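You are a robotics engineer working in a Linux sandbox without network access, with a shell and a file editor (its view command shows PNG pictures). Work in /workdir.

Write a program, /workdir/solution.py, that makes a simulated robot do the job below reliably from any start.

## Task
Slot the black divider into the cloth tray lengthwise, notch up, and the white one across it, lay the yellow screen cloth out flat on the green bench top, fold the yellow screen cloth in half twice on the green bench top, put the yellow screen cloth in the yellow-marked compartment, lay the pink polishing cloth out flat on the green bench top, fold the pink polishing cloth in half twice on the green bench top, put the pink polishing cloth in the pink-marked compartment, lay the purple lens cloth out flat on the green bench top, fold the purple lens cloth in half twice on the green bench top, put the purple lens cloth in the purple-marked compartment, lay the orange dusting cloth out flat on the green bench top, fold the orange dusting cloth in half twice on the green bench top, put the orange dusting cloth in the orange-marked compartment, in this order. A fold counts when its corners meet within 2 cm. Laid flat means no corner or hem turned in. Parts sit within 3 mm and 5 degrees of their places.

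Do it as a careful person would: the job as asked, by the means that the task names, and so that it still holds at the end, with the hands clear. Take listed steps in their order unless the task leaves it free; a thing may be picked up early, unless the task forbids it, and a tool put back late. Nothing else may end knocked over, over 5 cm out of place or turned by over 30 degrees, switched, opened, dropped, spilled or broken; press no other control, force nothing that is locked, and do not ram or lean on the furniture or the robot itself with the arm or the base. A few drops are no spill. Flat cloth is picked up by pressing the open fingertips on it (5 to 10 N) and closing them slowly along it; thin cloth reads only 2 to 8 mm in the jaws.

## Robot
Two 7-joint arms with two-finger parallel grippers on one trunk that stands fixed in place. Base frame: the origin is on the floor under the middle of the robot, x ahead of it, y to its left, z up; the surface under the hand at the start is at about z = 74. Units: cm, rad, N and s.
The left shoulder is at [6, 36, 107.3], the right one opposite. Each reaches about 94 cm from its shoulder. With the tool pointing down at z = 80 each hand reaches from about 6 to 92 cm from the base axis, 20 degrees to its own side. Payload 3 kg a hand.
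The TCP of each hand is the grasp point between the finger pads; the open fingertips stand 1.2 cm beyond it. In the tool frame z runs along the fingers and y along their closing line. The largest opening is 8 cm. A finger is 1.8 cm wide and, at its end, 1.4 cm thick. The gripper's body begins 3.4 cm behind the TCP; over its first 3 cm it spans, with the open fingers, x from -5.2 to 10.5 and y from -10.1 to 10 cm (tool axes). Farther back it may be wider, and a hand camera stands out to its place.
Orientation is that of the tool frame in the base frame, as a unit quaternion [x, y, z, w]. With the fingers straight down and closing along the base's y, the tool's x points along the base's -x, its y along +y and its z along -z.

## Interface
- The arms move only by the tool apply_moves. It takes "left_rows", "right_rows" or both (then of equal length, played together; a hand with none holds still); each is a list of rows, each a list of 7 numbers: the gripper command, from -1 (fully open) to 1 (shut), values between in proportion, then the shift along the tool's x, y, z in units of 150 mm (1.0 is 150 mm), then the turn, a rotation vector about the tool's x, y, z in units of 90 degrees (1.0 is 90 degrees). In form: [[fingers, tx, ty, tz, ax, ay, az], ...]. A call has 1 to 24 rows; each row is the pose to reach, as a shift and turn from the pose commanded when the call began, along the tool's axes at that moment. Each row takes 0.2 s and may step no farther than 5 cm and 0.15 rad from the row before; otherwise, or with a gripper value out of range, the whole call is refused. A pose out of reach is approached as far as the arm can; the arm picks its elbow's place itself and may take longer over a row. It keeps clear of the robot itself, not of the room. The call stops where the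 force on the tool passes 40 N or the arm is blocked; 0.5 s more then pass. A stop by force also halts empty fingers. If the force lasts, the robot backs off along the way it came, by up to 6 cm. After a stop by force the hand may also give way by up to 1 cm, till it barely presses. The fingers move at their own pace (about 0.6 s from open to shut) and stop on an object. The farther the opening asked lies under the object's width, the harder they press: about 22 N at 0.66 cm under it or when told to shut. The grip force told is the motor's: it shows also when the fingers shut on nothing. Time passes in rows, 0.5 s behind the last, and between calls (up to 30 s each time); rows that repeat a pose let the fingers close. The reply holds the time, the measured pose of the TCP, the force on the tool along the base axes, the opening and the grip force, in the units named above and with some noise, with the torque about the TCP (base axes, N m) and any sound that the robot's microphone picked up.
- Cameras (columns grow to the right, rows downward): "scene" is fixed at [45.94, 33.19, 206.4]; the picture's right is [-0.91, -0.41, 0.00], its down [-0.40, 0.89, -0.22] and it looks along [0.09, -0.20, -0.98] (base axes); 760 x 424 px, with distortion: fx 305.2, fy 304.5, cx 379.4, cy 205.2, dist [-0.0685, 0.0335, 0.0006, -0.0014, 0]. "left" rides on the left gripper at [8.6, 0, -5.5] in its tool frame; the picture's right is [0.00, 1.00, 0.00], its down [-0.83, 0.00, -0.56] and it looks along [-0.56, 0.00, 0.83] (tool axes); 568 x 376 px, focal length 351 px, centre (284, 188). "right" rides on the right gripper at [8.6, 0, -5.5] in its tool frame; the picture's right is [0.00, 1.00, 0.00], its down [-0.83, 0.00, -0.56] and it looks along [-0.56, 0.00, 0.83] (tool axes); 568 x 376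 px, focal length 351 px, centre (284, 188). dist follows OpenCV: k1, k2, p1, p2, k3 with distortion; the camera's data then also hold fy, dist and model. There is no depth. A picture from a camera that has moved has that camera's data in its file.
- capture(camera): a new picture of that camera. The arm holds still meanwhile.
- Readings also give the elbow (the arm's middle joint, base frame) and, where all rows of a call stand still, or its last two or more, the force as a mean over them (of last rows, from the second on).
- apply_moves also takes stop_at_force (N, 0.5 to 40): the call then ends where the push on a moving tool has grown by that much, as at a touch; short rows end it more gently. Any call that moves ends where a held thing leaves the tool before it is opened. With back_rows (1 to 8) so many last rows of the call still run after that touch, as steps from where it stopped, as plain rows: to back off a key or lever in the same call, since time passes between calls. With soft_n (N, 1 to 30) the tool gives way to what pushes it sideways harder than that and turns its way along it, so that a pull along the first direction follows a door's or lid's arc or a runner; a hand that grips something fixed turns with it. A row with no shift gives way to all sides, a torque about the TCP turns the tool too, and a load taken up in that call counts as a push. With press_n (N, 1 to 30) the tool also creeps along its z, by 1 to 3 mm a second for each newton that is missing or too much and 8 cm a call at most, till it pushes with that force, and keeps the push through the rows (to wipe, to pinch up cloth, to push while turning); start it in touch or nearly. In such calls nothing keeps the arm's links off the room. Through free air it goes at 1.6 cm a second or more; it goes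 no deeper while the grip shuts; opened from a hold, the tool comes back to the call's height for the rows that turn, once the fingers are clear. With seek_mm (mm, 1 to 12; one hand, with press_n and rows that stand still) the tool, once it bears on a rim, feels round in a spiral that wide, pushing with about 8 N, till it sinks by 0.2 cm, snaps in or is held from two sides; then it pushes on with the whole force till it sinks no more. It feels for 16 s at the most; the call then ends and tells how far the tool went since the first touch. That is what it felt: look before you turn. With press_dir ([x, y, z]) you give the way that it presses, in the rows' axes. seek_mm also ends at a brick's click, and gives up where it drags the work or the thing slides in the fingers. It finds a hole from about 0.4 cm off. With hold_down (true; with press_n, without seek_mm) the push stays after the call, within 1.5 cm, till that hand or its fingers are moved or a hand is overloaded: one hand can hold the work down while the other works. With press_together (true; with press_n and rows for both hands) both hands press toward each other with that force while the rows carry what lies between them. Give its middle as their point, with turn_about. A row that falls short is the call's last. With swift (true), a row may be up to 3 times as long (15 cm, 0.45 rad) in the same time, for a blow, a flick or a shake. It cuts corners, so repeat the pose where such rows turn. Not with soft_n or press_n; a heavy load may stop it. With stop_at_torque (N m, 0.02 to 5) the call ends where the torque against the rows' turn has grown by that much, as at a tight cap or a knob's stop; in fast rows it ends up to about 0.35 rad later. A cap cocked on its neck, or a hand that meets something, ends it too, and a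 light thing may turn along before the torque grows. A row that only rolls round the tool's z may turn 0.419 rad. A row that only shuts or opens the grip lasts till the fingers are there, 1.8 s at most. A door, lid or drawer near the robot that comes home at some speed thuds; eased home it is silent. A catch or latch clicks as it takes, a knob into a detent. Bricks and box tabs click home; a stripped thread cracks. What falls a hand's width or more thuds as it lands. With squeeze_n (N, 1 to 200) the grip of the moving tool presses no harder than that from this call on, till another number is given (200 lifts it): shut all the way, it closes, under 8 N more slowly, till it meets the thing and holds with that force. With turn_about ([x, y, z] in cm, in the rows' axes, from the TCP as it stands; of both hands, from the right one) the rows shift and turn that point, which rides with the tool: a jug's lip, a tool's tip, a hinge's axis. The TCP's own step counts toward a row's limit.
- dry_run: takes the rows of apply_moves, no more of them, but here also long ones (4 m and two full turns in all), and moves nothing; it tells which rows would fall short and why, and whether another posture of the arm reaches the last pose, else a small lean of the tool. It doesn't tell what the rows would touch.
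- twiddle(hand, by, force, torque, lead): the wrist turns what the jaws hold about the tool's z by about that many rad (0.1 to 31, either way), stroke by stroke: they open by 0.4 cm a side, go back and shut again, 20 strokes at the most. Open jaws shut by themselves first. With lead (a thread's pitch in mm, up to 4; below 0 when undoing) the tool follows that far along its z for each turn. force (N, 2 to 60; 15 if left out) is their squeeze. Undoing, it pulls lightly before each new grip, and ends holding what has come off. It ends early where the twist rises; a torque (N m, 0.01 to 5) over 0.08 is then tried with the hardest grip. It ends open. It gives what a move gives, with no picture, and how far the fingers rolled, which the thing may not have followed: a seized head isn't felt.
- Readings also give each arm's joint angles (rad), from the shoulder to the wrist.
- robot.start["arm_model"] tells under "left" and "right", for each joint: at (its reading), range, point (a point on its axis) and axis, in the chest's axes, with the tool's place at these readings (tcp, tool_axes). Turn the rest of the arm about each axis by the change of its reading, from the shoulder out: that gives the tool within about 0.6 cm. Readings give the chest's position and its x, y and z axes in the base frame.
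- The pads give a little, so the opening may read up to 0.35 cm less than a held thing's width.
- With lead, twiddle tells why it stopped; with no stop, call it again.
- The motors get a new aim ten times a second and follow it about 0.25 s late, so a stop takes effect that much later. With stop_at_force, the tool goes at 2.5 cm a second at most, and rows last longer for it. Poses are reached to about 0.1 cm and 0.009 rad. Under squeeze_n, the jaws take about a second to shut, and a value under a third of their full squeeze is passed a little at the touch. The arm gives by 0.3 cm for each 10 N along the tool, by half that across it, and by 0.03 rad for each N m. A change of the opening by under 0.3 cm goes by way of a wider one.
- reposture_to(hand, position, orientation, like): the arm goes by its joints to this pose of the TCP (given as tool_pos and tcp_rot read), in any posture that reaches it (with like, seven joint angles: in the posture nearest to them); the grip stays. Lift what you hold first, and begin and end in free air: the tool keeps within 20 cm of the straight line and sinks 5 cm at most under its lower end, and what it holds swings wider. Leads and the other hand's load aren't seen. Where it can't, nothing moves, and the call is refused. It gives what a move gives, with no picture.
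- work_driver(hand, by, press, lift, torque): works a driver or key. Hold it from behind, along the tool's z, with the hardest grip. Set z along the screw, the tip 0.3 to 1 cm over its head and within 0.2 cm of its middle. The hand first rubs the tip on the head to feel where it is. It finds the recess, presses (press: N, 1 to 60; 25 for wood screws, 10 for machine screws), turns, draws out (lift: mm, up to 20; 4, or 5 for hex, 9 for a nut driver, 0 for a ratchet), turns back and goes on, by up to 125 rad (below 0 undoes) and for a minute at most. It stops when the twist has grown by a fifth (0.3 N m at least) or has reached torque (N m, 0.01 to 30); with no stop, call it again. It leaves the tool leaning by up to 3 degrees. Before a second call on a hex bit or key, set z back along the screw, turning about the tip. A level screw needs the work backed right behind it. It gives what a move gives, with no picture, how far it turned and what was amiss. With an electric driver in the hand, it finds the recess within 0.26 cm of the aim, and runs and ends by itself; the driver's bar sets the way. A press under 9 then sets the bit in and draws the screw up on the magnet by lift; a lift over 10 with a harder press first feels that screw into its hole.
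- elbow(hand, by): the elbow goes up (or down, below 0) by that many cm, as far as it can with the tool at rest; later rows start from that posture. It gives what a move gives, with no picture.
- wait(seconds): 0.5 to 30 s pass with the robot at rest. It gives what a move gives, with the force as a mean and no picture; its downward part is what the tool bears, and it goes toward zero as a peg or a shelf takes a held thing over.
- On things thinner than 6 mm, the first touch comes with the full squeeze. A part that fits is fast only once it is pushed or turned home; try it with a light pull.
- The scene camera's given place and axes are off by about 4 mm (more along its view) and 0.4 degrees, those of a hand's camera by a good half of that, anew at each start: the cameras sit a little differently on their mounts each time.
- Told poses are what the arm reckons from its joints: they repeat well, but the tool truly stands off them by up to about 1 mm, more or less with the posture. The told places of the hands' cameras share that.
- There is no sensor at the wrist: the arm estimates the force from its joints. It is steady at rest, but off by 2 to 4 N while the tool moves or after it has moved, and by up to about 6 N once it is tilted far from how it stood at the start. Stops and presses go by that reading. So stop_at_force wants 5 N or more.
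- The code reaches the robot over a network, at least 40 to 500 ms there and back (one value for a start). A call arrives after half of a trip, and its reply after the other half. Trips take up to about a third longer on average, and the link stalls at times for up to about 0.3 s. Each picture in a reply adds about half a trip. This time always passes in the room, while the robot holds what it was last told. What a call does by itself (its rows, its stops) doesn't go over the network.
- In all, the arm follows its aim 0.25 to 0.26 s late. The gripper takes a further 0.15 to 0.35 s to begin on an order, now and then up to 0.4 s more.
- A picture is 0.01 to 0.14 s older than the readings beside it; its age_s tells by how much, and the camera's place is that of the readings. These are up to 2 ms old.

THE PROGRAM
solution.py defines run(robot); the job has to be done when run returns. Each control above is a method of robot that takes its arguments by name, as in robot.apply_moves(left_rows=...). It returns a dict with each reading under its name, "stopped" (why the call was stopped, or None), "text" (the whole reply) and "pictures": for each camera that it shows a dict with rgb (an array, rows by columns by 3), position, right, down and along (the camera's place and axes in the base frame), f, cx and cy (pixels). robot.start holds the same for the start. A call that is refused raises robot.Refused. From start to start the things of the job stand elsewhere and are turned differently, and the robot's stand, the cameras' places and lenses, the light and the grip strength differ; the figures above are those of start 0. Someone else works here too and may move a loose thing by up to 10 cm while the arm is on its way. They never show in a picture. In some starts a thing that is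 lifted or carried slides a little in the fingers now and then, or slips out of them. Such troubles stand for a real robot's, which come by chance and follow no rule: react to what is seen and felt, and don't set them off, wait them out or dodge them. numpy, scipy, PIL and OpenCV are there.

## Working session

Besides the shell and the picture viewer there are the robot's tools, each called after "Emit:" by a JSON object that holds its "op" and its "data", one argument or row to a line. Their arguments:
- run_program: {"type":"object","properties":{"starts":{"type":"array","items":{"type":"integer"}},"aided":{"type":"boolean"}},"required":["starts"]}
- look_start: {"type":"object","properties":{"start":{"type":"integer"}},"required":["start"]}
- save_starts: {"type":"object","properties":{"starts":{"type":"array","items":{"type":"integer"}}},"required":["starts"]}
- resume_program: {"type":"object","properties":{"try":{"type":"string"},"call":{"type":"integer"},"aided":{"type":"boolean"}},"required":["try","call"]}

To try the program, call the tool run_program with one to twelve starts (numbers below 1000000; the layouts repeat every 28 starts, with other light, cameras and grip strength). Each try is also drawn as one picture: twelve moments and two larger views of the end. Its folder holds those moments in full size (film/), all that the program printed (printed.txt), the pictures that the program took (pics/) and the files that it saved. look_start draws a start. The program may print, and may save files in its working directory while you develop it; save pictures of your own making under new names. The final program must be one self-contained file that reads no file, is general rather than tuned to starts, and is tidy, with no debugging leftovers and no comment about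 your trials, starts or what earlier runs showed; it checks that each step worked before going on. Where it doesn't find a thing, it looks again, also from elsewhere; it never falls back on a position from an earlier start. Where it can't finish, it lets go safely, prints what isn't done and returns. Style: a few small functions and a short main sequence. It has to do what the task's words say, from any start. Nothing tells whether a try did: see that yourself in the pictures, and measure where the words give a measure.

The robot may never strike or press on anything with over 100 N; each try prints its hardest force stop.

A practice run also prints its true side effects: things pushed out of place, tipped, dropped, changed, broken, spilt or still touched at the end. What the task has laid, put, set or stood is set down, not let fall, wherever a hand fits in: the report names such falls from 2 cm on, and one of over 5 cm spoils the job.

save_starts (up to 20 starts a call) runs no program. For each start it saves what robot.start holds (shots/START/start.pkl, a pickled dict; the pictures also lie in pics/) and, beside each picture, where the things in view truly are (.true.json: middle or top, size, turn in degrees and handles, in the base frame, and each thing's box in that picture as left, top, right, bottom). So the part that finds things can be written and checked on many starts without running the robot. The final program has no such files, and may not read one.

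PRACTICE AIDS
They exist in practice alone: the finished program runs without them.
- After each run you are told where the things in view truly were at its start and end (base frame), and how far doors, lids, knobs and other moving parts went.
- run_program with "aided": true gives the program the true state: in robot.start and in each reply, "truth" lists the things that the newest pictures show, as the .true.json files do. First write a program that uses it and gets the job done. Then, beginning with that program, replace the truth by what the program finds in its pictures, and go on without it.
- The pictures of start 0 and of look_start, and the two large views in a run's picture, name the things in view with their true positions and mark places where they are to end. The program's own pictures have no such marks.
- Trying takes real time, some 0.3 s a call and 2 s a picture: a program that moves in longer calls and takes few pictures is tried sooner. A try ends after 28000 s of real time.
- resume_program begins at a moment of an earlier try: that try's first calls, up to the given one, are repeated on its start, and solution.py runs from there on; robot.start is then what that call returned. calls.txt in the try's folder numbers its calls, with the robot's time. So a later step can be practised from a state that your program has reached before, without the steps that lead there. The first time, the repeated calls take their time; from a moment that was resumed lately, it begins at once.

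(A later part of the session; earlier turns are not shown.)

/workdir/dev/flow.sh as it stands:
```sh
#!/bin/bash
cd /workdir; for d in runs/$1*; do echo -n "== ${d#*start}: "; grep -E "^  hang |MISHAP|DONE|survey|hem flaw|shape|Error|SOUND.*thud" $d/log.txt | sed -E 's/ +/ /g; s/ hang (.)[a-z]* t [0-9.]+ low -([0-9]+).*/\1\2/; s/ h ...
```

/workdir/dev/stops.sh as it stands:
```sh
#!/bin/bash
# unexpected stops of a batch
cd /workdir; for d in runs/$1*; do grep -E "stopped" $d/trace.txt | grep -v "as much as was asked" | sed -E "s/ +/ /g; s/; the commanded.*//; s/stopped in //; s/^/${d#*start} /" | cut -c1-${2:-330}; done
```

Emit:
{"op": "run_program", "data": {
  "starts": [206,224,225,226,227,228,229,230,231,232,235,247],
  "aided": true
}}

```text
start 206: the program ran to its end; ended at 1081 s after 437 calls; force stops 2, the hardest at 60 N; side effects: none; picture: runs/128_start206/film.png
truly, at the start (base frame, cm): black divider middle [67.7, 8.5, 76.5], turned -83.0 degrees; white divider middle [72.8, 9.2, 76.5], turned -83.0 degrees; yellow screen cloth middle [35.2, 32.4, 75.7], its own corners [[38.9, 31.5, 74.1], [34.3, 40.1, 74.1], [31.3, 26.8, 74.6], [36.6, 21.1, 74.2]], 22% lying open; green bench top top [63.0, 7.5, 74.0], turned 90.0 degrees; yellow-marked compartment top [36.3, -17.8, 74.4], turned -90.0 degrees; pink polishing cloth middle [37.8, 56.6, 75.8], its own corners [[39.9, 49.9, 74.1], [32.3, 58.0, 74.1], [33.5, 68.5, 74.1], [43.0, 52.8, 74.1]], 38% lying open; pink-marked compartment top [53.7, -17.8, 74.4], turned -90.0 degrees; purple lens cloth middle [58.4, 54.9, 75.7], its own corners [[60.9, 58.4, 74.1], [54.4, 65.1, 74.1], [45.5, 55.2, 75.2], [59.2, 46.2, 74.1]], 41% lying open; orange dusting cloth middle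 [67.4, 31.3, 76.4], its own corners [[68.2, 23.8, 75.1], [60.9, 30.4, 74.1], [58.3, 36.5, 74.8], [76.1, 33.9, 74.1]], 32% lying open; orange-marked compartment top [53.7, -34.2, 74.4], turned -90.0 degrees; cloth tray middle [45.0, -26.0, 76.0], turned -90.0 degrees; divider stand middle [70.2, 8.8, 75.0], turned -83.0 degrees
truly, at the end (base frame, cm): black divider middle [42.4, -15.5, 76.1], turned 10.0 degrees; white divider middle [73.0, 9.2, 76.5], turned -83.0 degrees; yellow screen cloth middle [31.9, -9.7, 74.8], its own corners [[36.4, -3.5, 75.2], [36.9, -3.7, 75.1], [37.6, -3.1, 74.6], [35.7, -2.4, 74.5]], 28% lying open; green bench top top [63.0, 7.5, 74.0], turned 90.0 degrees; yellow-marked compartment top [32.3, -9.0, 74.4], turned -79.0 degrees; pink polishing cloth middle [48.5, 19.7, 76.0], its own corners [[45.5, 26.6, 75.2], [51.8, 15.9, 74.1], [47.3, 14.4, 74.1], [51.4, 19.1, 74.1]], 22% lying open; pink-marked compartment top [49.4, -5.9, 74.4], turned -79.0 degrees; purple lens cloth middle [50.5, 6.6, 77.2], its own corners [[52.2, 6.5, 74.2], [44.6, 0.5, 74.5], [48.9, 19.3, 74.8], [54.5, 7.3, 74.8]], 23% lying open; purple-marked compartment top [35.3, -25.2, 74.4], turned -79.0 degrees; orange dusting cloth middle [80.7, 37.0, 75.9], its own corners [[85.4, 34.5, 74.1], [78.8, 40.7, 74.1], [72.1, 40.3, 74.5], [81.7, 44.8, 74.1]], 24% lying open; orange-marked compartment top [52.4, -22.0, 74.4], turned -79.0 degrees; black lead middle [56.9, -66.7, 74.3]; black test plug middle [68.4, -62.7, 74.5], turned -90.0 degrees; black test plug middle [68.4, -70.7, 74.5], turned -90.0 degrees; red lead middle [56.9, -82.7, 74.3]; red test plug middle [68.4, -78.7, 74.5], turned -90.0 degrees

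start 224: the program ran to its end; ended at 1276 s after 506 calls; force stops 0; side effects: none; picture: runs/128_start224/film.png
truly, at the start (base frame, cm): black divider middle [67.7, -9.7, 76.5], turned -82.0 degrees; white divider middle [72.9, -8.9, 76.5], turned -82.0 degrees; yellow screen cloth middle [35.2, 27.4, 75.7], its own corners [[38.9, 26.5, 74.1], [34.3, 35.1, 74.1], [31.3, 21.8, 74.6], [36.6, 16.1, 74.2]], 22% lying open; green bench top top [63.0, 2.5, 74.0], turned 90.0 degrees; yellow-marked compartment top [36.3, -22.8, 74.4], turned -90.0 degrees; pink polishing cloth middle [37.8, 51.6, 75.8], its own corners [[39.9, 44.9, 74.1], [32.3, 53.0, 74.1], [33.4, 63.5, 74.1], [42.4, 48.2, 74.2]], 38% lying open; pink-marked compartment top [53.7, -22.8, 74.4], turned -90.0 degrees; purple lens cloth middle [61.0, 49.8, 75.4], its own corners [[62.9, 53.8, 74.1], [56.7, 59.9, 74.1], [47.9, 46.8, 76.1], [59.7, 43.5, 74.1]], 40% lying open; purple-marked compartment top [36.3, -39.2, 74.4], turned -90.0 degrees; orange dusting cloth middle [63.4, 23.1, 75.5], its own corners [[59.5, 16.4, 74.1], [54.2, 22.7, 74.1], [57.7, 34.4, 74.2], [76.5, 25.1, 74.1]], 42% lying open; orange-marked compartment top [53.7, -39.2, 74.4], turned -90.0 degrees; cloth tray middle [45.0, -31.0, 76.0], turned -90.0 degrees; divider stand middle [70.3, -9.3, 75.0], turned -82.0 degrees
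truly, at the end (base frame, cm): black divider middle [67.7, -9.7, 76.5], turned -82.0 degrees; white divider middle [72.9, -8.9, 76.5], turned -82.0 degrees; yellow screen cloth middle [35.5, -23.4, 74.9], its own corners [[41.1, -17.5, 75.3], [41.4, -17.5, 74.9], [41.5, -17.6, 74.7], [41.1, -18.3, 74.5]], 26% lying open; green bench top top [63.0, 2.5, 74.0], turned 90.0 degrees; yellow-marked compartment top [36.3, -22.8, 74.4], turned -90.0 degrees; pink polishing cloth middle [53.3, -23.1, 74.9], its own corners [[59.7, -17.6, 74.7], [58.5, -16.9, 75.1], [58.4, -16.8, 75.5], [58.9, -17.9, 74.5]], 26% lying open; pink-marked compartment top [53.7, -22.8, 74.4], turned -90.0 degrees; purple lens cloth middle [35.9, -39.8, 74.9], its own corners [[40.3, -33.5, 75.4], [41.0, -34.1, 74.7], [42.2, -34.1, 75.1], [41.0, -33.9, 75.3]], 27% lying open; purple-marked compartment top [36.3, -39.2, 74.4], turned -90.0 degrees; orange dusting cloth middle [81.3, 36.9, 76.2], its own corners [[76.1, 34.6, 74.1], [74.0, 34.3, 74.1], [80.7, 36.3, 75.2], [82.9, 34.8, 74.1]], 22% lying open; orange-marked compartment top [53.7, -39.2, 74.4], turned -90.0 degrees; cloth tray middle [45.0, -31.0, 76.0], turned -90.0 degrees

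start 225: the program ran to its end; ended at 1046 s after 433 calls; force stops 0; side effects: none; picture: runs/128_start225/film.png
truly, at the start (base frame, cm): black divider middle [68.5, -10.6, 76.5], turned -100.0 degrees; white divider middle [73.6, -11.5, 76.5], turned -100.0 degrees; yellow screen cloth middle [35.2, 27.4, 75.7], its own corners [[38.9, 26.5, 74.1], [34.3, 35.1, 74.1], [31.3, 21.8, 74.6], [36.6, 16.1, 74.2]], 22% lying open; green bench top top [63.0, 2.5, 74.0], turned 90.0 degrees; yellow-marked compartment top [36.3, -22.8, 74.4], turned -90.0 degrees; pink polishing cloth middle [37.9, 51.6, 75.8], its own corners [[39.9, 44.9, 74.1], [32.4, 53.0, 74.1], [33.5, 63.5, 74.1], [42.5, 48.2, 74.2]], 38% lying open; pink-marked compartment top [53.7, -22.8, 74.4], turned -90.0 degrees; purple lens cloth middle [60.5, 53.3, 75.7], its own corners [[62.2, 56.0, 74.1], [56.0, 61.4, 74.3], [48.4, 55.0, 74.1], [61.7, 44.2, 74.1]], 38% lying open; orange dusting cloth middle [62.9, 28.4, 75.9], its own corners [[59.0, 22.2, 74.1], [55.3, 27.8, 74.1], [54.7, 37.2, 74.4], [73.9, 32.8, 74.1]], 37% lying open; orange-marked compartment top [53.7, -39.2, 74.4], turned -90.0 degrees; cloth tray middle [45.0, -31.0, 76.0], turned -90.0 degrees; divider stand middle [71.0, -11.1, 75.0], turned -100.0 degrees
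truly, at the end (base frame, cm): black divider middle [68.5, -10.6, 76.5], turned -100.0 degrees; white divider middle [73.6, -11.5, 76.5], turned -100.0 degrees; yellow screen cloth middle [48.0, 17.3, 76.2], its own corners [[47.3, 10.4, 78.6], [54.3, 15.6, 74.2], [45.6, 20.6, 74.1], [48.7, 8.9, 74.1]], 18% lying open; green bench top top [63.0, 2.5, 74.0], turned 90.0 degrees; yellow-marked compartment top [36.3, -22.8, 74.4], turned -90.0 degrees; pink polishing cloth middle [37.9, 51.6, 75.8], its own corners [[39.9, 44.9, 74.1], [32.4, 53.0, 74.1], [33.5, 63.5, 74.1], [42.5, 48.2, 74.2]], 38% lying open; pink-marked compartment top [53.7, -22.8, 74.4], turned -90.0 degrees; purple lens cloth middle [60.5, 53.3, 75.7], its own corners [[62.2, 56.0, 74.1], [56.0, 61.4, 74.3], [48.4, 55.0, 74.1], [61.7, 44.2, 74.1]], 38% lying open; purple-marked compartment top [36.3, -39.2, 74.4], turned -90.0 degrees; orange dusting cloth middle [82.1, 35.9, 76.2], its own corners [[79.5, 32.2, 75.9], [72.9, 35.2, 74.2], [80.2, 36.2, 74.1], [88.0, 34.0, 74.1]], 22% lying open; orange-marked compartment top [53.7, -39.2, 74.4], turned -90.0 degrees; black lead middle [56.9, -71.7, 74.3]; black test plug middle [68.4, -67.7, 74.5], turned -90.0 degrees; black test plug middle [68.4, -75.8, 74.5], turned -90.0 degrees; cloth tray middle [45.0, -31.0, 76.0], turned -90.0 degrees; red lead middle [56.9, -87.7, 74.3]

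start 226: the program ran to its end; ended at 1129 s after 471 calls; force stops 0; side effects: none; picture: runs/128_start226/film.png
truly, at the start (base frame, cm): black divider middle [68.7, 4.4, 76.5], turned -81.0 degrees; white divider middle [73.9, 5.2, 76.5], turned -81.0 degrees; yellow screen cloth middle [35.2, 32.4, 75.7], its own corners [[38.9, 31.5, 74.1], [34.3, 40.1, 74.1], [31.3, 26.8, 74.6], [36.6, 21.1, 74.2]], 22% lying open; green bench top top [63.0, 7.5, 74.0], turned 90.0 degrees; yellow-marked compartment top [36.3, -17.8, 74.4], turned -90.0 degrees; pink polishing cloth middle [37.8, 56.6, 75.8], its own corners [[39.9, 49.9, 74.1], [32.3, 58.0, 74.1], [33.4, 68.5, 74.1], [42.4, 53.2, 74.2]], 38% lying open; pink-marked compartment top [53.7, -17.8, 74.4], turned -90.0 degrees; purple lens cloth middle [63.6, 51.2, 75.4], its own corners [[65.6, 55.2, 74.1], [59.1, 60.9, 74.1], [49.9, 49.3, 75.3], [62.9, 44.6, 74.1]], 42% lying open; purple-marked compartment top [36.3, -34.2, 74.4], turned -90.0 degrees; orange dusting cloth middle [68.3, 30.2, 76.0], its own corners [[66.9, 23.7, 76.5], [60.1, 28.6, 74.2], [67.2, 26.9, 77.9], [78.1, 30.9, 74.1]], 24% lying open; orange-marked compartment top [53.7, -34.2, 74.4], turned -90.0 degrees; cloth tray middle [45.0, -26.0, 76.0], turned -90.0 degrees; divider stand middle [71.3, 4.8, 75.0], turned -81.0 degrees
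truly, at the end (base frame, cm): black divider middle [68.7, 4.4, 76.5], turned -81.0 degrees; white divider middle [73.9, 5.2, 76.5], turned -81.0 degrees; yellow screen cloth middle [35.8, -17.9, 74.9], its own corners [[40.4, -11.2, 75.6], [41.7, -11.7, 74.7], [41.9, -12.1, 74.6], [40.6, -12.5, 74.5]], 27% lying open; green bench top top [63.0, 7.5, 74.0], turned 90.0 degrees; yellow-marked compartment top [36.3, -17.8, 74.4], turned -90.0 degrees; pink polishing cloth middle [37.8, 56.6, 75.8], its own corners [[39.9, 49.9, 74.1], [32.3, 58.0, 74.1], [33.4, 68.5, 74.1], [42.4, 53.2, 74.2]], 38% lying open; pink-marked compartment top [53.7, -17.8, 74.4], turned -90.0 degrees; purple lens cloth middle [63.6, 51.2, 75.4], its own corners [[65.6, 55.2, 74.1], [59.1, 60.9, 74.1], [49.9, 49.3, 75.3], [62.9, 44.6, 74.1]], 42% lying open; purple-marked compartment top [36.3, -34.2, 74.4], turned -90.0 degrees; orange dusting cloth middle [82.2, 38.5, 76.1], its own corners [[80.6, 33.9, 74.1], [74.8, 35.7, 74.1], [80.9, 35.8, 78.9], [88.9, 38.2, 74.1]], 23% lying open; orange-marked compartment top [53.7, -34.2, 74.4], turned -90.0 degrees; cloth tray middle [45.0, -26.0, 76.0], turned -90.0 degrees

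start 227: the program ran to its end; ended at 1162 s after 510 calls; force stops 0; side effects: none; picture: runs/128_start227/film.png
truly, at the start (base frame, cm): black divider middle [67.9, -8.5, 76.5], turned -89.0 degrees; white divider middle [73.1, -8.3, 76.5], turned -89.0 degrees; yellow screen cloth middle [35.2, 27.4, 75.7], its own corners [[38.9, 26.5, 74.1], [34.3, 35.1, 74.1], [31.3, 21.8, 74.6], [36.6, 16.1, 74.2]], 22% lying open; green bench top top [63.0, 2.5, 74.0], turned 90.0 degrees; yellow-marked compartment top [36.3, -22.8, 74.4], turned -90.0 degrees; pink polishing cloth middle [37.8, 51.6, 75.8], its own corners [[39.9, 44.9, 74.1], [32.3, 53.0, 74.1], [33.4, 63.5, 74.1], [42.4, 48.2, 74.2]], 38% lying open; pink-marked compartment top [53.7, -22.8, 74.4], turned -90.0 degrees; purple lens cloth middle [60.7, 52.6, 76.0], its own corners [[60.5, 53.0, 74.5], [56.7, 59.7, 74.1], [48.8, 48.2, 74.1], [64.5, 42.7, 74.1]], 39% lying open; purple-marked compartment top [36.3, -39.2, 74.4], turned -90.0 degrees; orange dusting cloth middle [60.5, 26.4, 76.0], its own corners [[59.0, 19.7, 74.1], [53.0, 26.0, 74.1], [51.5, 34.6, 74.8], [72.0, 30.4, 74.1]], 38% lying open; orange-marked compartment top [53.7, -39.2, 74.4], turned -90.0 degrees; cloth tray middle [45.0, -31.0, 76.0], turned -90.0 degrees; divider stand middle [70.5, -8.4, 75.0], turned -89.0 degrees; black test plug middle [68.4, -67.7, 74.5], turned -90.0 degrees
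truly, at the end (base frame, cm): black divider middle [67.9, -8.5, 76.5], turned -89.0 degrees; white divider middle [73.1, -8.3, 76.5], turned -89.0 degrees; yellow screen cloth middle [29.1, 13.1, 74.4], its own corners [[21.0, 10.1, 72.4], [22.2, 10.2, 74.3], [23.0, 8.0, 74.1], [23.2, 8.0, 74.9]], 29% lying open; green bench top top [63.0, 2.5, 74.0], turned 90.0 degrees; yellow-marked compartment top [36.3, -22.8, 74.4], turned -90.0 degrees; pink polishing cloth middle [37.8, 51.6, 75.8], its own corners [[39.9, 44.9, 74.1], [32.3, 53.0, 74.1], [33.4, 63.5, 74.1], [42.4, 48.2, 74.2]], 38% lying open; pink-marked compartment top [53.7, -22.8, 74.4], turned -90.0 degrees; purple lens cloth middle [60.7, 52.6, 76.0], its own corners [[60.5, 53.0, 74.5], [56.7, 59.7, 74.1], [48.8, 48.2, 74.1], [64.5, 42.7, 74.1]], 39% lying open; purple-marked compartment top [36.3, -39.2, 74.4], turned -90.0 degrees; orange dusting cloth middle [80.9, 34.5, 75.7], its own corners [[81.1, 30.6, 74.1], [73.3, 33.7, 74.1], [78.0, 32.7, 74.1], [84.0, 34.1, 74.1]], 24% lying open; orange-marked compartment top [53.7, -39.2, 74.4], turned -90.0 degrees; black lead middle [56.9, -71.7, 74.3]; black test plug middle [68.4, -67.7, 74.5], turned -90.0 degrees; black test plug middle [68.4, -75.7, 74.5], turned -90.0 degrees; cloth tray middle [45.0, -31.0, 76.0], turned -90.0 degrees; red lead middle [56.9, -87.7, 74.3]

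start 228: the program ran to its end; ended at 973 s after 402 calls; force stops 0; side effects: none; picture: runs/128_start228/film.png
truly, at the start (base frame, cm): black divider middle [68.6, 5.7, 76.5], turned -80.0 degrees; white divider middle [73.8, 6.6, 76.5], turned -80.0 degrees; yellow screen cloth middle [35.2, 27.4, 75.7], its own corners [[38.9, 26.5, 74.1], [34.3, 35.1, 74.1], [31.3, 21.8, 74.6], [36.6, 16.1, 74.2]], 22% lying open; green bench top top [63.0, 2.5, 74.0], turned 90.0 degrees; yellow-marked compartment top [36.3, -22.8, 74.4], turned -90.0 degrees; pink polishing cloth middle [37.8, 51.6, 75.8], its own corners [[39.9, 44.9, 74.1], [32.3, 53.0, 74.1], [33.4, 63.5, 74.1], [42.4, 48.2, 74.2]], 38% lying open; pink-marked compartment top [53.7, -22.8, 74.4], turned -90.0 degrees; purple lens cloth middle [59.2, 52.7, 75.5], its own corners [[61.9, 57.5, 74.1], [56.0, 63.1, 74.1], [49.4, 58.6, 75.8], [58.7, 49.1, 74.1]], 38% lying open; orange dusting cloth middle [64.5, 19.1, 77.4], its own corners [[62.5, 12.9, 74.9], [57.1, 19.4, 74.1], [61.9, 18.4, 78.7], [74.6, 16.9, 77.0]], 23% lying open; orange-marked compartment top [53.7, -39.2, 74.4], turned -90.0 degrees; cloth tray middle [45.0, -31.0, 76.0], turned -90.0 degrees; divider stand middle [71.2, 6.1, 75.0], turned -80.0 degrees
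truly, at the end (base frame, cm): black divider middle [68.6, 5.7, 76.5], turned -80.0 degrees; white divider middle [73.8, 6.6, 76.5], turned -80.0 degrees; yellow screen cloth middle [29.2, 12.1, 74.4], its own corners [[22.6, 7.4, 74.8], [22.1, 8.4, 74.2], [21.2, 9.8, 74.0], [21.9, 8.5, 74.9]], 28% lying open; green bench top top [63.0, 2.5, 74.0], turned 90.0 degrees; yellow-marked compartment top [36.3, -22.8, 74.4], turned -90.0 degrees; pink polishing cloth middle [37.8, 51.6, 75.8], its own corners [[39.9, 44.9, 74.1], [32.3, 53.0, 74.1], [33.4, 63.5, 74.1], [42.4, 48.2, 74.2]], 38% lying open; pink-marked compartment top [53.7, -22.8, 74.4], turned -90.0 degrees; purple lens cloth middle [59.2, 52.7, 75.5], its own corners [[61.9, 57.5, 74.1], [56.0, 63.1, 74.1], [49.4, 58.6, 75.8], [58.7, 49.1, 74.1]], 38% lying open; purple-marked compartment top [36.3, -39.2, 74.4], turned -90.0 degrees; orange dusting cloth middle [83.4, 34.4, 76.2], its own corners [[81.0, 28.8, 74.1], [78.1, 34.3, 74.3], [76.7, 33.8, 75.3], [83.4, 34.2, 74.1]], 21% lying open; orange-marked compartment top [53.7, -39.2, 74.4], turned -90.0 degrees; black lead middle [56.9, -71.7, 74.3]; black test plug middle [68.4, -67.7, 74.5], turned -90.0 degrees; black test plug middle [68.4, -75.7, 74.5], turned -90.0 degrees; cloth tray middle [45.0, -31.0, 76.0], turned -90.0 degrees; divider stand middle [71.2, 6.1, 75.0], turned -80.0 degrees

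start 229: the program ran to its end; ended at 1218 s after 496 calls; force stops 0; side effects: none; picture: runs/128_start229/film.png
truly, at the start (base frame, cm): black divider middle [69.4, -4.3, 76.5], turned -103.0 degrees; white divider middle [74.4, -5.5, 76.5], turned -103.0 degrees; yellow screen cloth middle [35.2, 27.4, 75.7], its own corners [[38.9, 26.5, 74.1], [34.3, 35.1, 74.1], [31.3, 21.8, 74.6], [36.6, 16.1, 74.2]], 22% lying open; green bench top top [63.0, 2.5, 74.0], turned 90.0 degrees; yellow-marked compartment top [36.3, -22.8, 74.4], turned -90.0 degrees; pink polishing cloth middle [37.9, 51.6, 75.8], its own corners [[39.9, 44.9, 74.1], [32.4, 53.0, 74.1], [33.5, 63.5, 74.1], [42.5, 48.2, 74.2]], 38% lying open; pink-marked compartment top [53.7, -22.8, 74.4], turned -90.0 degrees; purple lens cloth middle [52.4, 43.6, 75.6], its own corners [[55.1, 48.5, 74.1], [48.2, 53.1, 74.1], [39.7, 45.4, 75.0], [52.1, 38.1, 74.1]], 40% lying open; purple-marked compartment top [36.3, -39.2, 74.4], turned -90.0 degrees; orange dusting cloth middle [66.5, 27.7, 75.6], its own corners [[64.0, 20.5, 75.3], [59.5, 25.7, 74.1], [61.6, 40.3, 74.2], [78.2, 27.8, 74.1]], 41% lying open; orange-marked compartment top [53.7, -39.2, 74.4], turned -90.0 degrees; cloth tray middle [45.0, -31.0, 76.0], turned -90.0 degrees; divider stand middle [71.9, -4.9, 75.0], turned -103.0 degrees
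truly, at the end (base frame, cm): black divider middle [69.4, -4.3, 76.5], turned -103.0 degrees; white divider middle [74.4, -5.5, 76.5], turned -103.0 degrees; yellow screen cloth middle [34.8, -24.8, 75.8], its own corners [[41.4, -15.8, 74.5], [31.6, -28.8, 74.5], [28.3, -19.6, 74.5], [40.1, -16.8, 75.5]], 32% lying open; green bench top top [63.0, 2.5, 74.0], turned 90.0 degrees; yellow-marked compartment top [36.3, -22.8, 74.4], turned -90.0 degrees; pink polishing cloth middle [37.9, 51.6, 75.8], its own corners [[39.9, 44.9, 74.1], [32.4, 53.0, 74.1], [33.5, 63.5, 74.1], [42.5, 48.2, 74.2]], 38% lying open; pink-marked compartment top [53.7, -22.8, 74.4], turned -90.0 degrees; purple lens cloth middle [52.4, 43.6, 75.6], its own corners [[55.1, 48.5, 74.1], [48.2, 53.1, 74.1], [39.7, 45.4, 75.0], [52.1, 38.1, 74.1]], 40% lying open; purple-marked compartment top [36.3, -39.2, 74.4], turned -90.0 degrees; orange dusting cloth middle [81.7, 34.1, 75.9], its own corners [[79.7, 27.3, 75.1], [74.4, 31.5, 74.1], [75.8, 36.4, 74.2], [85.5, 33.0, 74.1]], 21% lying open; orange-marked compartment top [53.7, -39.2, 74.4], turned -90.0 degrees; black lead middle [56.9, -71.7, 74.3]; black test plug middle [68.4, -67.7, 74.5], turned -90.0 degrees; black test plug middle [68.4, -75.8, 74.5], turned -90.0 degrees; cloth tray middle [45.0, -31.0, 76.0], turned -90.0 degrees; red lead middle [56.9, -87.7, 74.3]

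start 230: the program ran to its end; ended at 1307 s after 513 calls; force stops 0; side effects: none; picture: runs/128_start230/film.png
truly, at the start (base frame, cm): black divider middle [68.1, -2.9, 76.5], turned -87.0 degrees; white divider middle [73.3, -2.6, 76.5], turned -87.0 degrees; yellow screen cloth middle [35.2, 27.4, 75.7], its own corners [[38.9, 26.5, 74.1], [34.3, 35.1, 74.1], [31.3, 21.8, 74.6], [36.6, 16.1, 74.2]], 22% lying open; green bench top top [63.0, 2.5, 74.0], turned 90.0 degrees; yellow-marked compartment top [36.3, -22.8, 74.4], turned -90.0 degrees; pink polishing cloth middle [37.8, 51.6, 75.8], its own corners [[39.9, 44.9, 74.1], [32.3, 53.0, 74.1], [33.4, 63.5, 74.1], [42.4, 48.2, 74.2]], 38% lying open; pink-marked compartment top [53.7, -22.8, 74.4], turned -90.0 degrees; purple lens cloth middle [58.6, 43.3, 75.7], its own corners [[60.7, 46.8, 74.1], [55.1, 52.8, 74.1], [46.5, 45.6, 74.1], [58.0, 35.7, 74.1]], 38% lying open; orange dusting cloth middle [69.5, 28.8, 75.6], its own corners [[67.0, 22.9, 74.1], [62.4, 28.9, 74.1], [60.0, 35.0, 74.5], [81.0, 35.1, 74.1]], 40% lying open; orange-marked compartment top [53.7, -39.2, 74.4], turned -90.0 degrees; cloth tray middle [45.0, -31.0, 76.0], turned -90.0 degrees; divider stand middle [70.7, -2.7, 75.0], turned -87.0 degrees
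truly, at the end (base frame, cm): black divider middle [68.1, -2.9, 76.5], turned -87.0 degrees; white divider middle [73.3, -2.6, 76.5], turned -87.0 degrees; yellow screen cloth middle [36.1, -23.6, 74.9], its own corners [[40.4, -16.9, 75.2], [40.5, -17.3, 74.7], [41.9, -17.7, 74.7], [41.4, -17.9, 74.5]], 27% lying open; green bench top top [63.0, 2.5, 74.0], turned 90.0 degrees; yellow-marked compartment top [36.3, -22.8, 74.4], turned -90.0 degrees; pink polishing cloth middle [53.4, -23.8, 74.9], its own corners [[59.5, -17.9, 74.9], [58.8, -18.2, 74.5], [57.9, -17.3, 75.2], [57.8, -17.1, 75.0]], 28% lying open; pink-marked compartment top [53.7, -22.8, 74.4], turned -90.0 degrees; purple lens cloth middle [36.1, -39.1, 74.8], its own corners [[42.5, -33.6, 75.4], [41.6, -33.5, 75.5], [41.5, -34.0, 74.5], [42.3, -34.1, 75.1]], 26% lying open; purple-marked compartment top [36.3, -39.2, 74.4], turned -90.0 degrees; orange dusting cloth middle [81.5, 36.1, 76.2], its own corners [[79.5, 35.1, 74.3], [73.8, 36.5, 74.1], [75.9, 37.7, 75.1], [87.0, 36.0, 74.1]], 25% lying open; orange-marked compartment top [53.7, -39.2, 74.4], turned -90.0 degrees; cloth tray middle [45.0, -31.0, 76.0], turned -90.0 degrees

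start 231: the program ran to its end; ended at 955 s after 391 calls; force stops 0; side effects: none; picture: runs/128_start231/film.png
truly, at the start (base frame, cm): black divider middle [69.5, -14.5, 76.5], turned -73.0 degrees; white divider middle [74.5, -13.0, 76.5], turned -73.0 degrees; yellow screen cloth middle [35.2, 17.4, 75.7], its own corners [[38.9, 16.5, 74.1], [34.3, 25.1, 74.1], [31.3, 11.8, 74.6], [36.6, 6.1, 74.2]], 22% lying open; green bench top top [63.0, -7.5, 74.0], turned 90.0 degrees; yellow-marked compartment top [36.3, -32.8, 74.4], turned -90.0 degrees; pink polishing cloth middle [37.8, 41.6, 75.8], its own corners [[39.9, 34.9, 74.1], [32.4, 43.0, 74.1], [33.5, 53.5, 74.1], [42.5, 38.2, 74.2]], 38% lying open; pink-marked compartment top [53.7, -32.8, 74.4], turned -90.0 degrees; purple lens cloth middle [59.7, 46.0, 76.4], its own corners [[62.0, 47.2, 74.1], [55.9, 52.2, 74.1], [51.4, 52.6, 74.1], [59.9, 38.8, 74.3]], 25% lying open; purple-marked compartment top [36.3, -49.2, 74.4], turned -90.0 degrees; orange dusting cloth middle [65.0, 13.2, 75.7], its own corners [[63.7, 7.3, 74.1], [56.7, 11.0, 74.1], [54.9, 20.0, 75.3], [77.3, 18.4, 74.1]], 41% lying open; orange-marked compartment top [53.7, -49.2, 74.4], turned -90.0 degrees; cloth tray middle [45.0, -41.0, 76.0], turned -90.0 degrees; divider stand middle [72.0, -13.7, 75.0], turned -73.0 degrees
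truly, at the end (base frame, cm): black divider middle [69.5, -14.5, 76.5], turned -73.0 degrees; white divider middle [74.5, -13.0, 76.5], turned -73.0 degrees; yellow screen cloth middle [35.8, -33.3, 74.8], its own corners [[41.9, -27.6, 74.7], [41.9, -27.9, 74.8], [41.1, -27.2, 75.1], [41.3, -28.0, 74.5]], 27% lying open; green bench top top [63.0, -7.5, 74.0], turned 90.0 degrees; yellow-marked compartment top [36.3, -32.8, 74.4], turned -90.0 degrees; pink polishing cloth middle [53.0, -33.4, 74.9], its own corners [[58.0, -27.6, 74.5], [58.1, -27.2, 75.5], [59.5, -27.6, 74.5], [57.8, -27.3, 75.0]], 27% lying open; pink-marked compartment top [53.7, -32.8, 74.4], turned -90.0 degrees; purple-marked compartment top [36.3, -49.2, 74.4], turned -90.0 degrees; orange dusting cloth middle [80.1, 26.7, 76.1], its own corners [[79.8, 24.2, 74.1], [72.0, 20.4, 74.1], [74.1, 31.0, 74.1], [90.3, 29.6, 74.1]], 24% lying open; orange-marked compartment top [53.7, -49.2, 74.4], turned -90.0 degrees; cloth tray middle [45.0, -41.0, 76.0], turned -90.0 degrees; divider stand middle [72.0, -13.7, 75.0], turned -73.0 degrees

start 232: the program ran to its end; ended at 1206 s after 510 calls; force stops 0; side effects: none; picture: runs/128_start232/film.png
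truly, at the start (base frame, cm): black divider middle [67.5, -9.4, 76.5], turned -81.0 degrees; white divider middle [72.6, -8.6, 76.5], turned -81.0 degrees; yellow screen cloth middle [35.2, 17.4, 75.7], its own corners [[38.9, 16.5, 74.1], [34.3, 25.1, 74.1], [31.3, 11.8, 74.6], [36.6, 6.1, 74.2]], 22% lying open; green bench top top [63.0, -7.5, 74.0], turned 90.0 degrees; yellow-marked compartment top [36.3, -32.8, 74.4], turned -90.0 degrees; pink polishing cloth middle [37.8, 41.6, 75.8], its own corners [[39.9, 34.9, 74.1], [32.4, 43.0, 74.1], [33.5, 53.5, 74.1], [42.5, 38.2, 74.2]], 38% lying open; pink-marked compartment top [53.7, -32.8, 74.4], turned -90.0 degrees; purple lens cloth middle [63.9, 36.4, 75.4], its own corners [[66.7, 40.6, 74.1], [60.8, 47.6, 74.1], [50.8, 36.5, 74.8], [63.3, 30.4, 74.1]], 45% lying open; orange dusting cloth middle [64.0, 14.7, 75.7], its own corners [[60.4, 7.8, 74.2], [55.9, 14.6, 74.1], [61.3, 15.4, 76.6], [76.2, 17.7, 74.1]], 35% lying open; orange-marked compartment top [53.7, -49.2, 74.4], turned -90.0 degrees; cloth tray middle [45.0, -41.0, 76.0], turned -90.0 degrees; divider stand middle [70.0, -9.0, 75.0], turned -81.0 degrees
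truly, at the end (base frame, cm): black divider middle [67.5, -9.4, 76.5], turned -81.0 degrees; white divider middle [72.6, -8.6, 76.5], turned -81.0 degrees; yellow screen cloth middle [35.2, -33.4, 75.0], its own corners [[40.0, -27.0, 75.1], [40.1, -27.4, 74.9], [41.7, -27.7, 74.7], [41.2, -28.3, 74.5]], 26% lying open; green bench top top [63.0, -7.5, 74.0], turned 90.0 degrees; yellow-marked compartment top [36.3, -32.8, 74.4], turned -90.0 degrees; pink polishing cloth middle [29.6, 12.2, 74.5], its own corners [[23.0, 8.0, 74.6], [22.7, 7.9, 74.4], [21.9, 8.4, 74.1], [22.6, 7.9, 74.1]], 27% lying open; pink-marked compartment top [53.7, -32.8, 74.4], turned -90.0 degrees; purple lens cloth middle [63.9, 36.4, 75.4], its own corners [[66.7, 40.6, 74.1], [60.8, 47.6, 74.1], [50.8, 36.5, 74.8], [63.3, 30.4, 74.1]], 45% lying open; purple-marked compartment top [36.3, -49.2, 74.4], turned -90.0 degrees; orange dusting cloth middle [78.4, 24.2, 76.4], its own corners [[76.6, 17.4, 74.3], [70.9, 22.3, 74.1], [72.2, 22.8, 74.1], [84.1, 26.8, 74.1]], 19% lying open; orange-marked compartment top [53.7, -49.2, 74.4], turned -90.0 degrees; cloth tray middle [45.0, -41.0, 76.0], turned -90.0 degrees; black lead middle [56.9, -81.7, 74.3]; black test plug middle [68.4, -77.7, 74.5], turned -90.0 degrees

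start 235: the program ran to its end; ended at 1218 s after 487 calls; force stops 0; side effects: none; picture: runs/128_start235/film.png
truly, at the start (base frame, cm): black divider middle [68.0, 3.0, 76.5], turned -92.0 degrees; white divider middle [73.2, 2.9, 76.5], turned -92.0 degrees; yellow screen cloth middle [35.2, 27.4, 75.7], its own corners [[38.9, 26.5, 74.1], [34.3, 35.1, 74.1], [31.3, 21.8, 74.6], [36.6, 16.1, 74.2]], 22% lying open; green bench top top [63.0, 2.5, 74.0], turned 90.0 degrees; yellow-marked compartment top [36.3, -22.8, 74.4], turned -90.0 degrees; pink polishing cloth middle [37.8, 51.6, 75.8], its own corners [[39.9, 44.9, 74.1], [32.3, 53.0, 74.1], [33.4, 63.5, 74.1], [42.4, 48.2, 74.2]], 38% lying open; pink-marked compartment top [53.7, -22.8, 74.4], turned -90.0 degrees; purple lens cloth middle [61.7, 46.5, 75.5], its own corners [[64.1, 49.3, 74.1], [57.6, 56.2, 74.1], [48.3, 46.4, 75.8], [61.2, 37.8, 74.1]], 42% lying open; purple-marked compartment top [36.3, -39.2, 74.4], turned -90.0 degrees; orange dusting cloth middle [64.0, 24.7, 75.8], its own corners [[61.2, 17.9, 74.3], [56.0, 23.4, 74.1], [62.6, 23.0, 77.3], [74.7, 26.7, 74.2]], 30% lying open; orange-marked compartment top [53.7, -39.2, 74.4], turned -90.0 degrees; cloth tray middle [45.0, -31.0, 76.0], turned -90.0 degrees; divider stand middle [70.6, 2.9, 75.0], turned -92.0 degrees
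truly, at the end (base frame, cm): black divider middle [68.0, 3.0, 76.5], turned -92.0 degrees; white divider middle [73.2, 2.9, 76.5], turned -92.0 degrees; yellow screen cloth middle [35.7, -23.6, 74.9], its own corners [[41.4, -17.1, 74.8], [41.3, -17.4, 76.0], [40.5, -18.7, 74.5], [40.8, -18.1, 74.7]], 27% lying open; green bench top top [63.0, 2.5, 74.0], turned 90.0 degrees; yellow-marked compartment top [36.3, -22.8, 74.4], turned -90.0 degrees; pink polishing cloth middle [52.7, -23.5, 74.9], its own corners [[56.3, -17.0, 74.8], [56.8, -16.8, 74.9], [59.3, -18.3, 74.5], [59.2, -17.9, 74.7]], 27% lying open; pink-marked compartment top [53.7, -22.8, 74.4], turned -90.0 degrees; purple lens cloth middle [28.7, 12.1, 74.4], its own corners [[22.1, 7.7, 75.1], [21.6, 8.5, 74.1], [20.5, 9.9, 74.2], [21.4, 8.2, 74.4]], 29% lying open; purple-marked compartment top [36.3, -39.2, 74.4], turned -90.0 degrees; orange dusting cloth middle [81.0, 34.9, 75.9], its own corners [[77.8, 33.7, 75.0], [73.5, 35.8, 74.6], [78.3, 36.2, 74.1], [85.0, 29.8, 74.1]], 21% lying open; orange-marked compartment top [53.7, -39.2, 74.4], turned -90.0 degrees; black lead middle [56.9, -71.7, 74.3]; black test plug middle [68.4, -67.7, 74.5], turned -90.0 degrees; black test plug middle [68.4, -75.7, 74.5], turned -90.0 degrees; cloth tray middle [45.0, -31.0, 76.0], turned -90.0 degrees; red lead middle [56.9, -87.7, 74.3]

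start 247: the program ran to its end; ended at 1036 s after 410 calls; force stops 1, the hardest at 40 N; side effects: none; picture: runs/128_start247/film.png
truly, at the start (base frame, cm): black divider middle [68.6, 13.0, 76.5], turned -96.0 degrees; white divider middle [73.8, 12.4, 76.5], turned -96.0 degrees; yellow screen cloth middle [35.2, 37.4, 75.7], its own corners [[38.9, 36.5, 74.1], [34.3, 45.1, 74.1], [31.3, 31.8, 74.6], [36.6, 26.1, 74.2]], 22% lying open; green bench top top [63.0, 12.5, 74.0], turned 90.0 degrees; yellow-marked compartment top [36.3, -12.8, 74.4], turned -90.0 degrees; pink polishing cloth middle [37.8, 61.6, 75.8], its own corners [[39.9, 54.9, 74.1], [32.3, 63.0, 74.1], [33.4, 73.5, 74.1], [42.4, 58.2, 74.2]], 38% lying open; pink-marked compartment top [53.7, -12.8, 74.4], turned -90.0 degrees; purple lens cloth middle [63.0, 55.3, 75.4], its own corners [[65.5, 59.5, 74.1], [59.5, 64.7, 74.1], [49.8, 58.2, 76.4], [61.7, 48.3, 74.1]], 42% lying open; purple-marked compartment top [36.3, -29.2, 74.4], turned -90.0 degrees; orange dusting cloth middle [63.7, 31.3, 75.9], its own corners [[62.0, 25.9, 74.2], [56.3, 33.0, 74.1], [56.8, 41.5, 75.8], [75.5, 33.8, 74.2]], 38% lying open; orange-marked compartment top [53.7, -29.2, 74.4], turned -90.0 degrees; cloth tray middle [45.0, -21.0, 76.0], turned -90.0 degrees; divider stand middle [71.2, 12.7, 75.0], turned -96.0 degrees
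truly, at the end (base frame, cm): black divider middle [68.6, 13.0, 76.5], turned -96.0 degrees; white divider middle [73.8, 12.4, 76.5], turned -96.0 degrees; yellow screen cloth middle [36.4, -13.6, 74.9], its own corners [[40.6, -6.4, 75.7], [40.6, -7.1, 75.4], [42.5, -8.1, 75.3], [41.0, -9.0, 74.5]], 27% lying open; green bench top top [63.0, 12.5, 74.0], turned 90.0 degrees; yellow-marked compartment top [36.3, -12.8, 74.4], turned -90.0 degrees; pink polishing cloth middle [37.8, 61.6, 75.8], its own corners [[39.9, 54.9, 74.1], [32.3, 63.0, 74.1], [33.4, 73.5, 74.1], [42.4, 58.2, 74.2]], 38% lying open; pink-marked compartment top [53.7, -12.8, 74.4], turned -90.0 degrees; purple lens cloth middle [63.0, 55.3, 75.4], its own corners [[65.5, 59.5, 74.1], [59.5, 64.7, 74.1], [49.8, 58.2, 76.4], [61.7, 48.3, 74.1]], 42% lying open; purple-marked compartment top [36.3, -29.2, 74.4], turned -90.0 degrees; orange dusting cloth middle [81.4, 44.2, 76.1], its own corners [[82.7, 44.6, 74.1], [74.2, 44.5, 74.3], [75.6, 45.0, 74.1], [85.9, 45.5, 74.1]], 23% lying open; orange-marked compartment top [53.7, -29.2, 74.4], turned -90.0 degrees; cloth tray middle [45.0, -21.0, 76.0], turned -90.0 degrees
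```

```bash
cd /workdir; bash dev/flow.sh 128 | sed -E 's/ d3[0-9.]+//g; s/  +/ /g; s/ the / /g'; bash dev/stops.sh 128 | grep -v "^[0-9]* [0-9.]* l \[.* r \[" | grep -v "held thing" | cut -c1-260; grep -h "force on the tool pass\|N;" runs/128*/trace.txt | cut -c1-330 | head
```

```text
== 206: l26 r29 lay@255 a363 h8.1 lay@295 a619 lay@336 a627 b0.25r0.22 f1@377 a315 d25.5 b0.39r0.33 f2@448 a160 d1.2 f2@464 a161 d1.2 b0.36r0.27 f2@472 a161 d1.2 in@518 a168 d1.6 b0.83r0.55 DONE yellow 518.7 l13 r21 l32 lay@655 a311 h9.1 lay@698 a575 h1.7 MISHAP 727.2 stopped in row 18 (right hand): force on tool pa l12 r30 MISHAP 871.5 stopped in row 16 (right hand): force on tool pa l17 r27 l26 r26 l23 MISHAP 1065.0 cloth would not open 
== 224: l27 r31 lay@173 a389 h1.9 lay@216 a634 lay@260 a627 b0.05r0.26 f1@305 a301 d25.6 b0.40r0.52 f1@342 a303 d25.1 b0.37r0.43 f2@416 a156 d0.6 f2@433 a156 d0.6 b0.37r0.25 f2@440 a156 d0.6 in@489 a166 d1.1 b1.19r0.95 DONE yellow 489.5 l14 r31 lay@601 a374 h0.8 lay@647 a611 lay@690 a626 b0.04r0.22 f1@735 a305 d25.2 b0.24r0.26 f2@806 a153 d1. f2@823 a156 d1.1 b0.29r0.30 f2@832 a156 d1.1 in@882 a163 d1.7 b1.01r0.76 DONE pink 882.4 l20 r31 lay@996 a413 h0.8 lay@1035 a607 lay@1080 a614 b0.21r0.46 f1@1126 a300 d25.3 b0.30r0.39 f2@1199 a155 d1.6 f2@1215 a156 d1.5 b0.54r0.49 f2@1224 a156 d1.5 in@1275 a171 d2. b1.19r0.92 DONE purple 1275.2 
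== 225: l27 r30 lay@170 a332 h4.0 lay@204 a344 h3.4 lay@242 a586 lay@284 a602 b0.40r0.76 f1@329 a321 d25.9 b0.71r0.56 f2@403 a167 d2.3 f2@420 a168 d2.3 b0.81r0.73 MISHAP 420.4 second fold is uneven l22 r31 lay@530 a216 l17 r31 lay@628 a368 h1.2 lay@666 a618 lay@705 a629 b0.23r0.23 f1@743 a323 d25. b0.42r0.33 f2@808 a163 d1.8 f2@824 a166 d1.8 b1.15r0.78 MISHAP 824.4 second fold is uneven l18 r29 lay@938 a318 h8.5 lay@971 a310 h7.4 lay@1005 a308 h8.3 MISHAP 1032.3 cloth is not in fingers 
== 226: l23 r25 l29 lay@196 a454 h1.2 lay@236 a620 lay@278 a629 b0.14r0.24 f1@322 a311 d25.2 b0.45r0.35 f1@357 a308 d24.7 b0.45r0.42 f1@391 a308 d24.4 b0.56r0.46 f1@425 a312 d25.3 b0.54r0.49 MISHAP 425.9 far corners would not come up together l26 r30 lay@544 a403 h1.1 lay@583 a613 lay@626 a622 b0.17r0.26 f1@669 a315 d25.9 b0.62r0.49 f2@738 a160 d2. f2@754 a161 d2. b0.73r0.48 MISHAP 754.2 second fold is uneven l21 r30 lay@866 a416 h0.8 lay@903 a624 lay@944 a627 b0.28r0.23 f1@988 a313 d25.2 b0.30r0.21 f2@1056 a157 d1.3 f2@1071 a162 d1.4 b0.60r0.43 f2@1079 a162 d1.4 in@1128 a164 d2. b0.91r0.65 DONE yellow 1128.5 
== 227: l27 r31 lay@156 a361 h1.4 lay@196 a617 lay@234 a625 b0.22r0.19 f1@275 a308 d25. b0.44r0.34 f2@339 a170 d2.8 f2@354 a169 d2.8 b0.92r0.80 MISHAP 354.9 second fold is uneven l24 r31 lay@457 a379 h1.1 lay@492 a625 lay@533 a627 b0.24r0.15 f1@572 a310 d25.2 b0.23r0.23 f2@638 a168 f2@652 a169 b1.70r1.21 MISHAP 652.8 second fold is uneven l21 r31 lay@759 a198 l16 r23 l23 r29 lay@926 a379 h2.9 lay@963 a606 lay@1003 a620 b0.28r0.37 f1@1043 a307 d25. b0.59r0.50 f1@1077 a307 d24.7 b0.26r0.24 f2@1140 a161 f2@1154 a167 MISHAP 1154.9 yellow cloth lies rumpled 
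== 228: l26 r29 lay@184 a358 h2.2 lay@222 a621 lay@261 a624 b0.16r0.19 f1@303 a306 d25.4 b0.45r0.35 f2@368 a160 d1.5 f2@383 a160 d1.4 b0.89r0.61 MISHAP 383.7 second fold is uneven l23 r30 lay@496 a287 h9.9 lay@552 a388 d27.7 h10.4 lay@589 a225 d26.4 l26 r29 lay@682 a374 h1.0 lay@721 a600 lay@762 a615 b1.44r0.99 h0.3 lay@802 a622 lay@842 a622 b0.23r0.25 f1@886 a306 d25.1 b0.23r0.31 f2@951 a165 d2.9 f2@966 a165 d2.9 b1.31r0.86 MISHAP 966.5 second fold is uneven 
== 229: l29 lay@145 a224 l25 r29 lay@254 a412 h1.4 lay@294 a626 lay@336 a633 b0.09r0.17 f1@379 a314 d25.3 b0.48r0.32 f1@414 a311 d25.2 b0.36r0.26 f2@485 a172 f2@501 a175 b1.16r0.94 MISHAP 501.6 second fold is uneven l23 r29 lay@614 a372 h2.1 lay@653 a612 lay@694 a628 b0.20r0.39 f1@737 a311 d25.4 b0.29r0.24 f2@806 a178 d2.6 f2@823 a176 d2.6 b1.02r0.80 MISHAP 823.2 second fold is uneven l21 r30 lay@933 a339 h1.2 lay@973 a623 lay@1014 a626 b0.15r0.25 f1@1062 a310 d25.3 b0.22r0.27 f2@1132 a169 d2.5 f2@1151 a168 d2.5 b0.50r0.54 f2@1160 a169 d2.5 in@1212 a199 d16.3 b1.68r1.42 MISHAP 1212.3 cloth does not lie folded in its compartment 
== 230: l29 lay@149 a307 h3.5 lay@203 a620 h0.8 lay@245 a619 lay@289 a629 b0.14r0.19 f1@337 a320 d25.6 b0.44r0.42 f2@409 a163 d1.8 f2@425 a164 d1.8 b0.65r0.60 f2@433 a164 d1.8 in@484 a168 d1.8 b0.93r0.71 DONE yellow 484.1 l14 r31 lay@599 a409 h1.7 lay@642 a626 lay@682 a627 b0.14r0.33 f1@725 a316 d25.4 b0.29r0.22 f2@799 a163 d1.6 f2@817 a162 d1.6 b0.48r0.44 f2@824 a162 d1.6 in@874 a175 d1.9 b1.15r0.89 DONE pink 874.7 l21 r29 lay@985 a386 h0.8 lay@1026 a611 lay@1071 a623 b0.11r0.26 f1@1121 a311 d25.2 b0.23r0.23 f1@1158 a305 d24. b0.47r0.38 f2@1231 a162 d0.6 f2@1247 a161 d0.7 b0.32r0.39 f2@1256 a161 d0.7 in@1306 a166 d1.4 b1.08r0.82 DONE purple 1306.7 
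== 231: l15 r26 l29 lay@214 a413 h0.9 lay@255 a607 lay@295 a623 b0.22r0.24 f1@347 a314 d25. b0.31r0.25 f2@417 a165 d0.9 f2@434 a165 d0.9 b0.65r0.51 f2@445 a165 d0.9 in@495 a168 d1.1 b0.81r0.79 DONE yellow 495.6 l17 r21 l25 r29 lay@669 a349 h0.8 lay@721 a612 lay@761 a624 b0.22r0.31 f1@808 a312 d25.5 b0.14r0.27 f2@877 a162 d1.8 f2@893 a164 d1.6 b0.65r0.50 f2@904 a163 d1.6 in@955 a171 d1.8 b1.00r0.77 DONE pink 955.0 
== 232: l27 r30 lay@181 a364 h1.5 lay@218 a634 lay@259 a640 b0.22r0.19 f1@301 a310 d25.1 b0.47r0.34 f2@366 a157 d1.9 f2@381 a158 d1.6 b0.52r0.42 f2@391 a158 d1.6 in@437 a169 d1.9 b1.16r0.97 DONE yellow 437.8 l17 r23 l28 r30 lay@621 a365 h1.5 lay@661 a628 lay@700 a633 b0.10r0.25 f1@740 a307 d25.4 b0.46r0.35 f2@807 a167 d2.2 f2@821 a167 d2.2 b1.03r0.69 MISHAP 821.5 second fold is uneven l12 r22 l22 r32 lay@996 a436 h0.9 lay@1033 a637 lay@1075 a634 b0.17r0.16 f1@1119 a310 d25.7 b0.30r0.19 f2@1184 a155 d1. f2@1199 a155 d1.3 MISHAP 1199.6 pink cloth lies rumpled 
== 235: l29 lay@141 a339 h1.7 lay@181 a616 lay@223 a627 b0.25r0.34 f1@267 a311 d25.4 b0.41r0.31 f2@336 a159 d1.4 f2@353 a161 d1.3 b0.45r0.35 f2@360 a161 d1.3 in@409 a166 d2.1 b0.68r0.62 DONE yellow 409.3 l17 r29 lay@532 a401 h1.2 lay@571 a623 lay@615 a635 b0.19r0.25 f1@659 a312 d25.5 b0.29r0.24 f2@729 a160 d2.5 f2@745 a159 d2.5 b0.59r0.51 f2@753 a159 d2.5 in@802 a173 b0.91r0.82 DONE pink 802.5 l24 r30 lay@907 a243 h15.6 l30 lay@997 a390 d28. h2.2 lay@1037 a614 lay@1079 a622 b0.09r0.22 f1@1124 a305 d24.9 b0.35r0.25 f2@1194 a164 f2@1210 a164 d2.9 b1.55r1.24 MISHAP 1210.8 second fold is uneven 
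== 247: l26 l28 r30 lay@234 a350 h2.1 lay@273 a637 lay@317 a645 b0.30r0.21 f1@360 a314 d25.1 b0.37r0.27 f2@432 a161 d2.6 f2@449 a165 b1.35r0.92 MISHAP 449.1 second fold is uneven l22 r31 lay@567 a390 h1.2 lay@607 a637 MISHAP 644.9 stopped in row 1 (left hand): force on tool pass l16 r32 lay@759 a408 h1.2 lay@799 a619 lay@843 a635 b0.23r0.45 f1@889 a311 d25.2 b0.30r0.22 f2@961 a159 d2.1 f2@977 a160 d2. b0.66r0.58 f2@984 a160 d2. in@1035 a167 d2.9 b0.62r0.43 DONE yellow 1035.2 
727.2 l [ 39.66  23.6   78.05 -90.08   2.92   0.     0.17] F[ 2.2 -0.1  0.1] q[-0.06  0.25  0.3   2.82 -0.3   0.07 -1.04] r [40.24  0.8  79.77 89.66  4.46 -1.69  0.44] F[0.2 0.8 2.4] q[ 0.63  0.4   0.17  2.42 -0.12  0.26 -0.67] {} stopped in row 18 (right hand): the force on the tool passed its limit at 60 N (the readings are fr
871.5 l [  48.47   25.31   78.98 -108.23    2.77    0.12    0.2 ] F[ 0.7 -1.6 -0.9] q[ 0.15  0.31  0.09  2.58  0.09  0.26 -1.74] r [40.44 -0.25 79.32 72.03  3.01 -0.34  0.27] F[-0.2 -1.3  4.1] q[ 0.55  0.41  0.21  2.42 -0.23  0.28 -0.3 ] {} stopped in row 16 (right hand): the force on the tool passed its limit at 40 N (the readi
644.9 l [  36.04   27.27   75.37 -135.48    0.11   -0.04    3.45] F[ 0.8 -0.1  2. ] q[ 0.23  0.32 -0.11  2.88 -0.65 -0.06 -1.59] r [57.45  5.54 75.47 44.16  0.36 -0.02  3.46] F[ 0.  -0.5  2.2] q[ 0.76  0.82 -0.09  1.72  0.11  0.6  -0.16] {} stopped in row 1 (left hand): the force on the tool passed its limit at 40 N (the reading
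```

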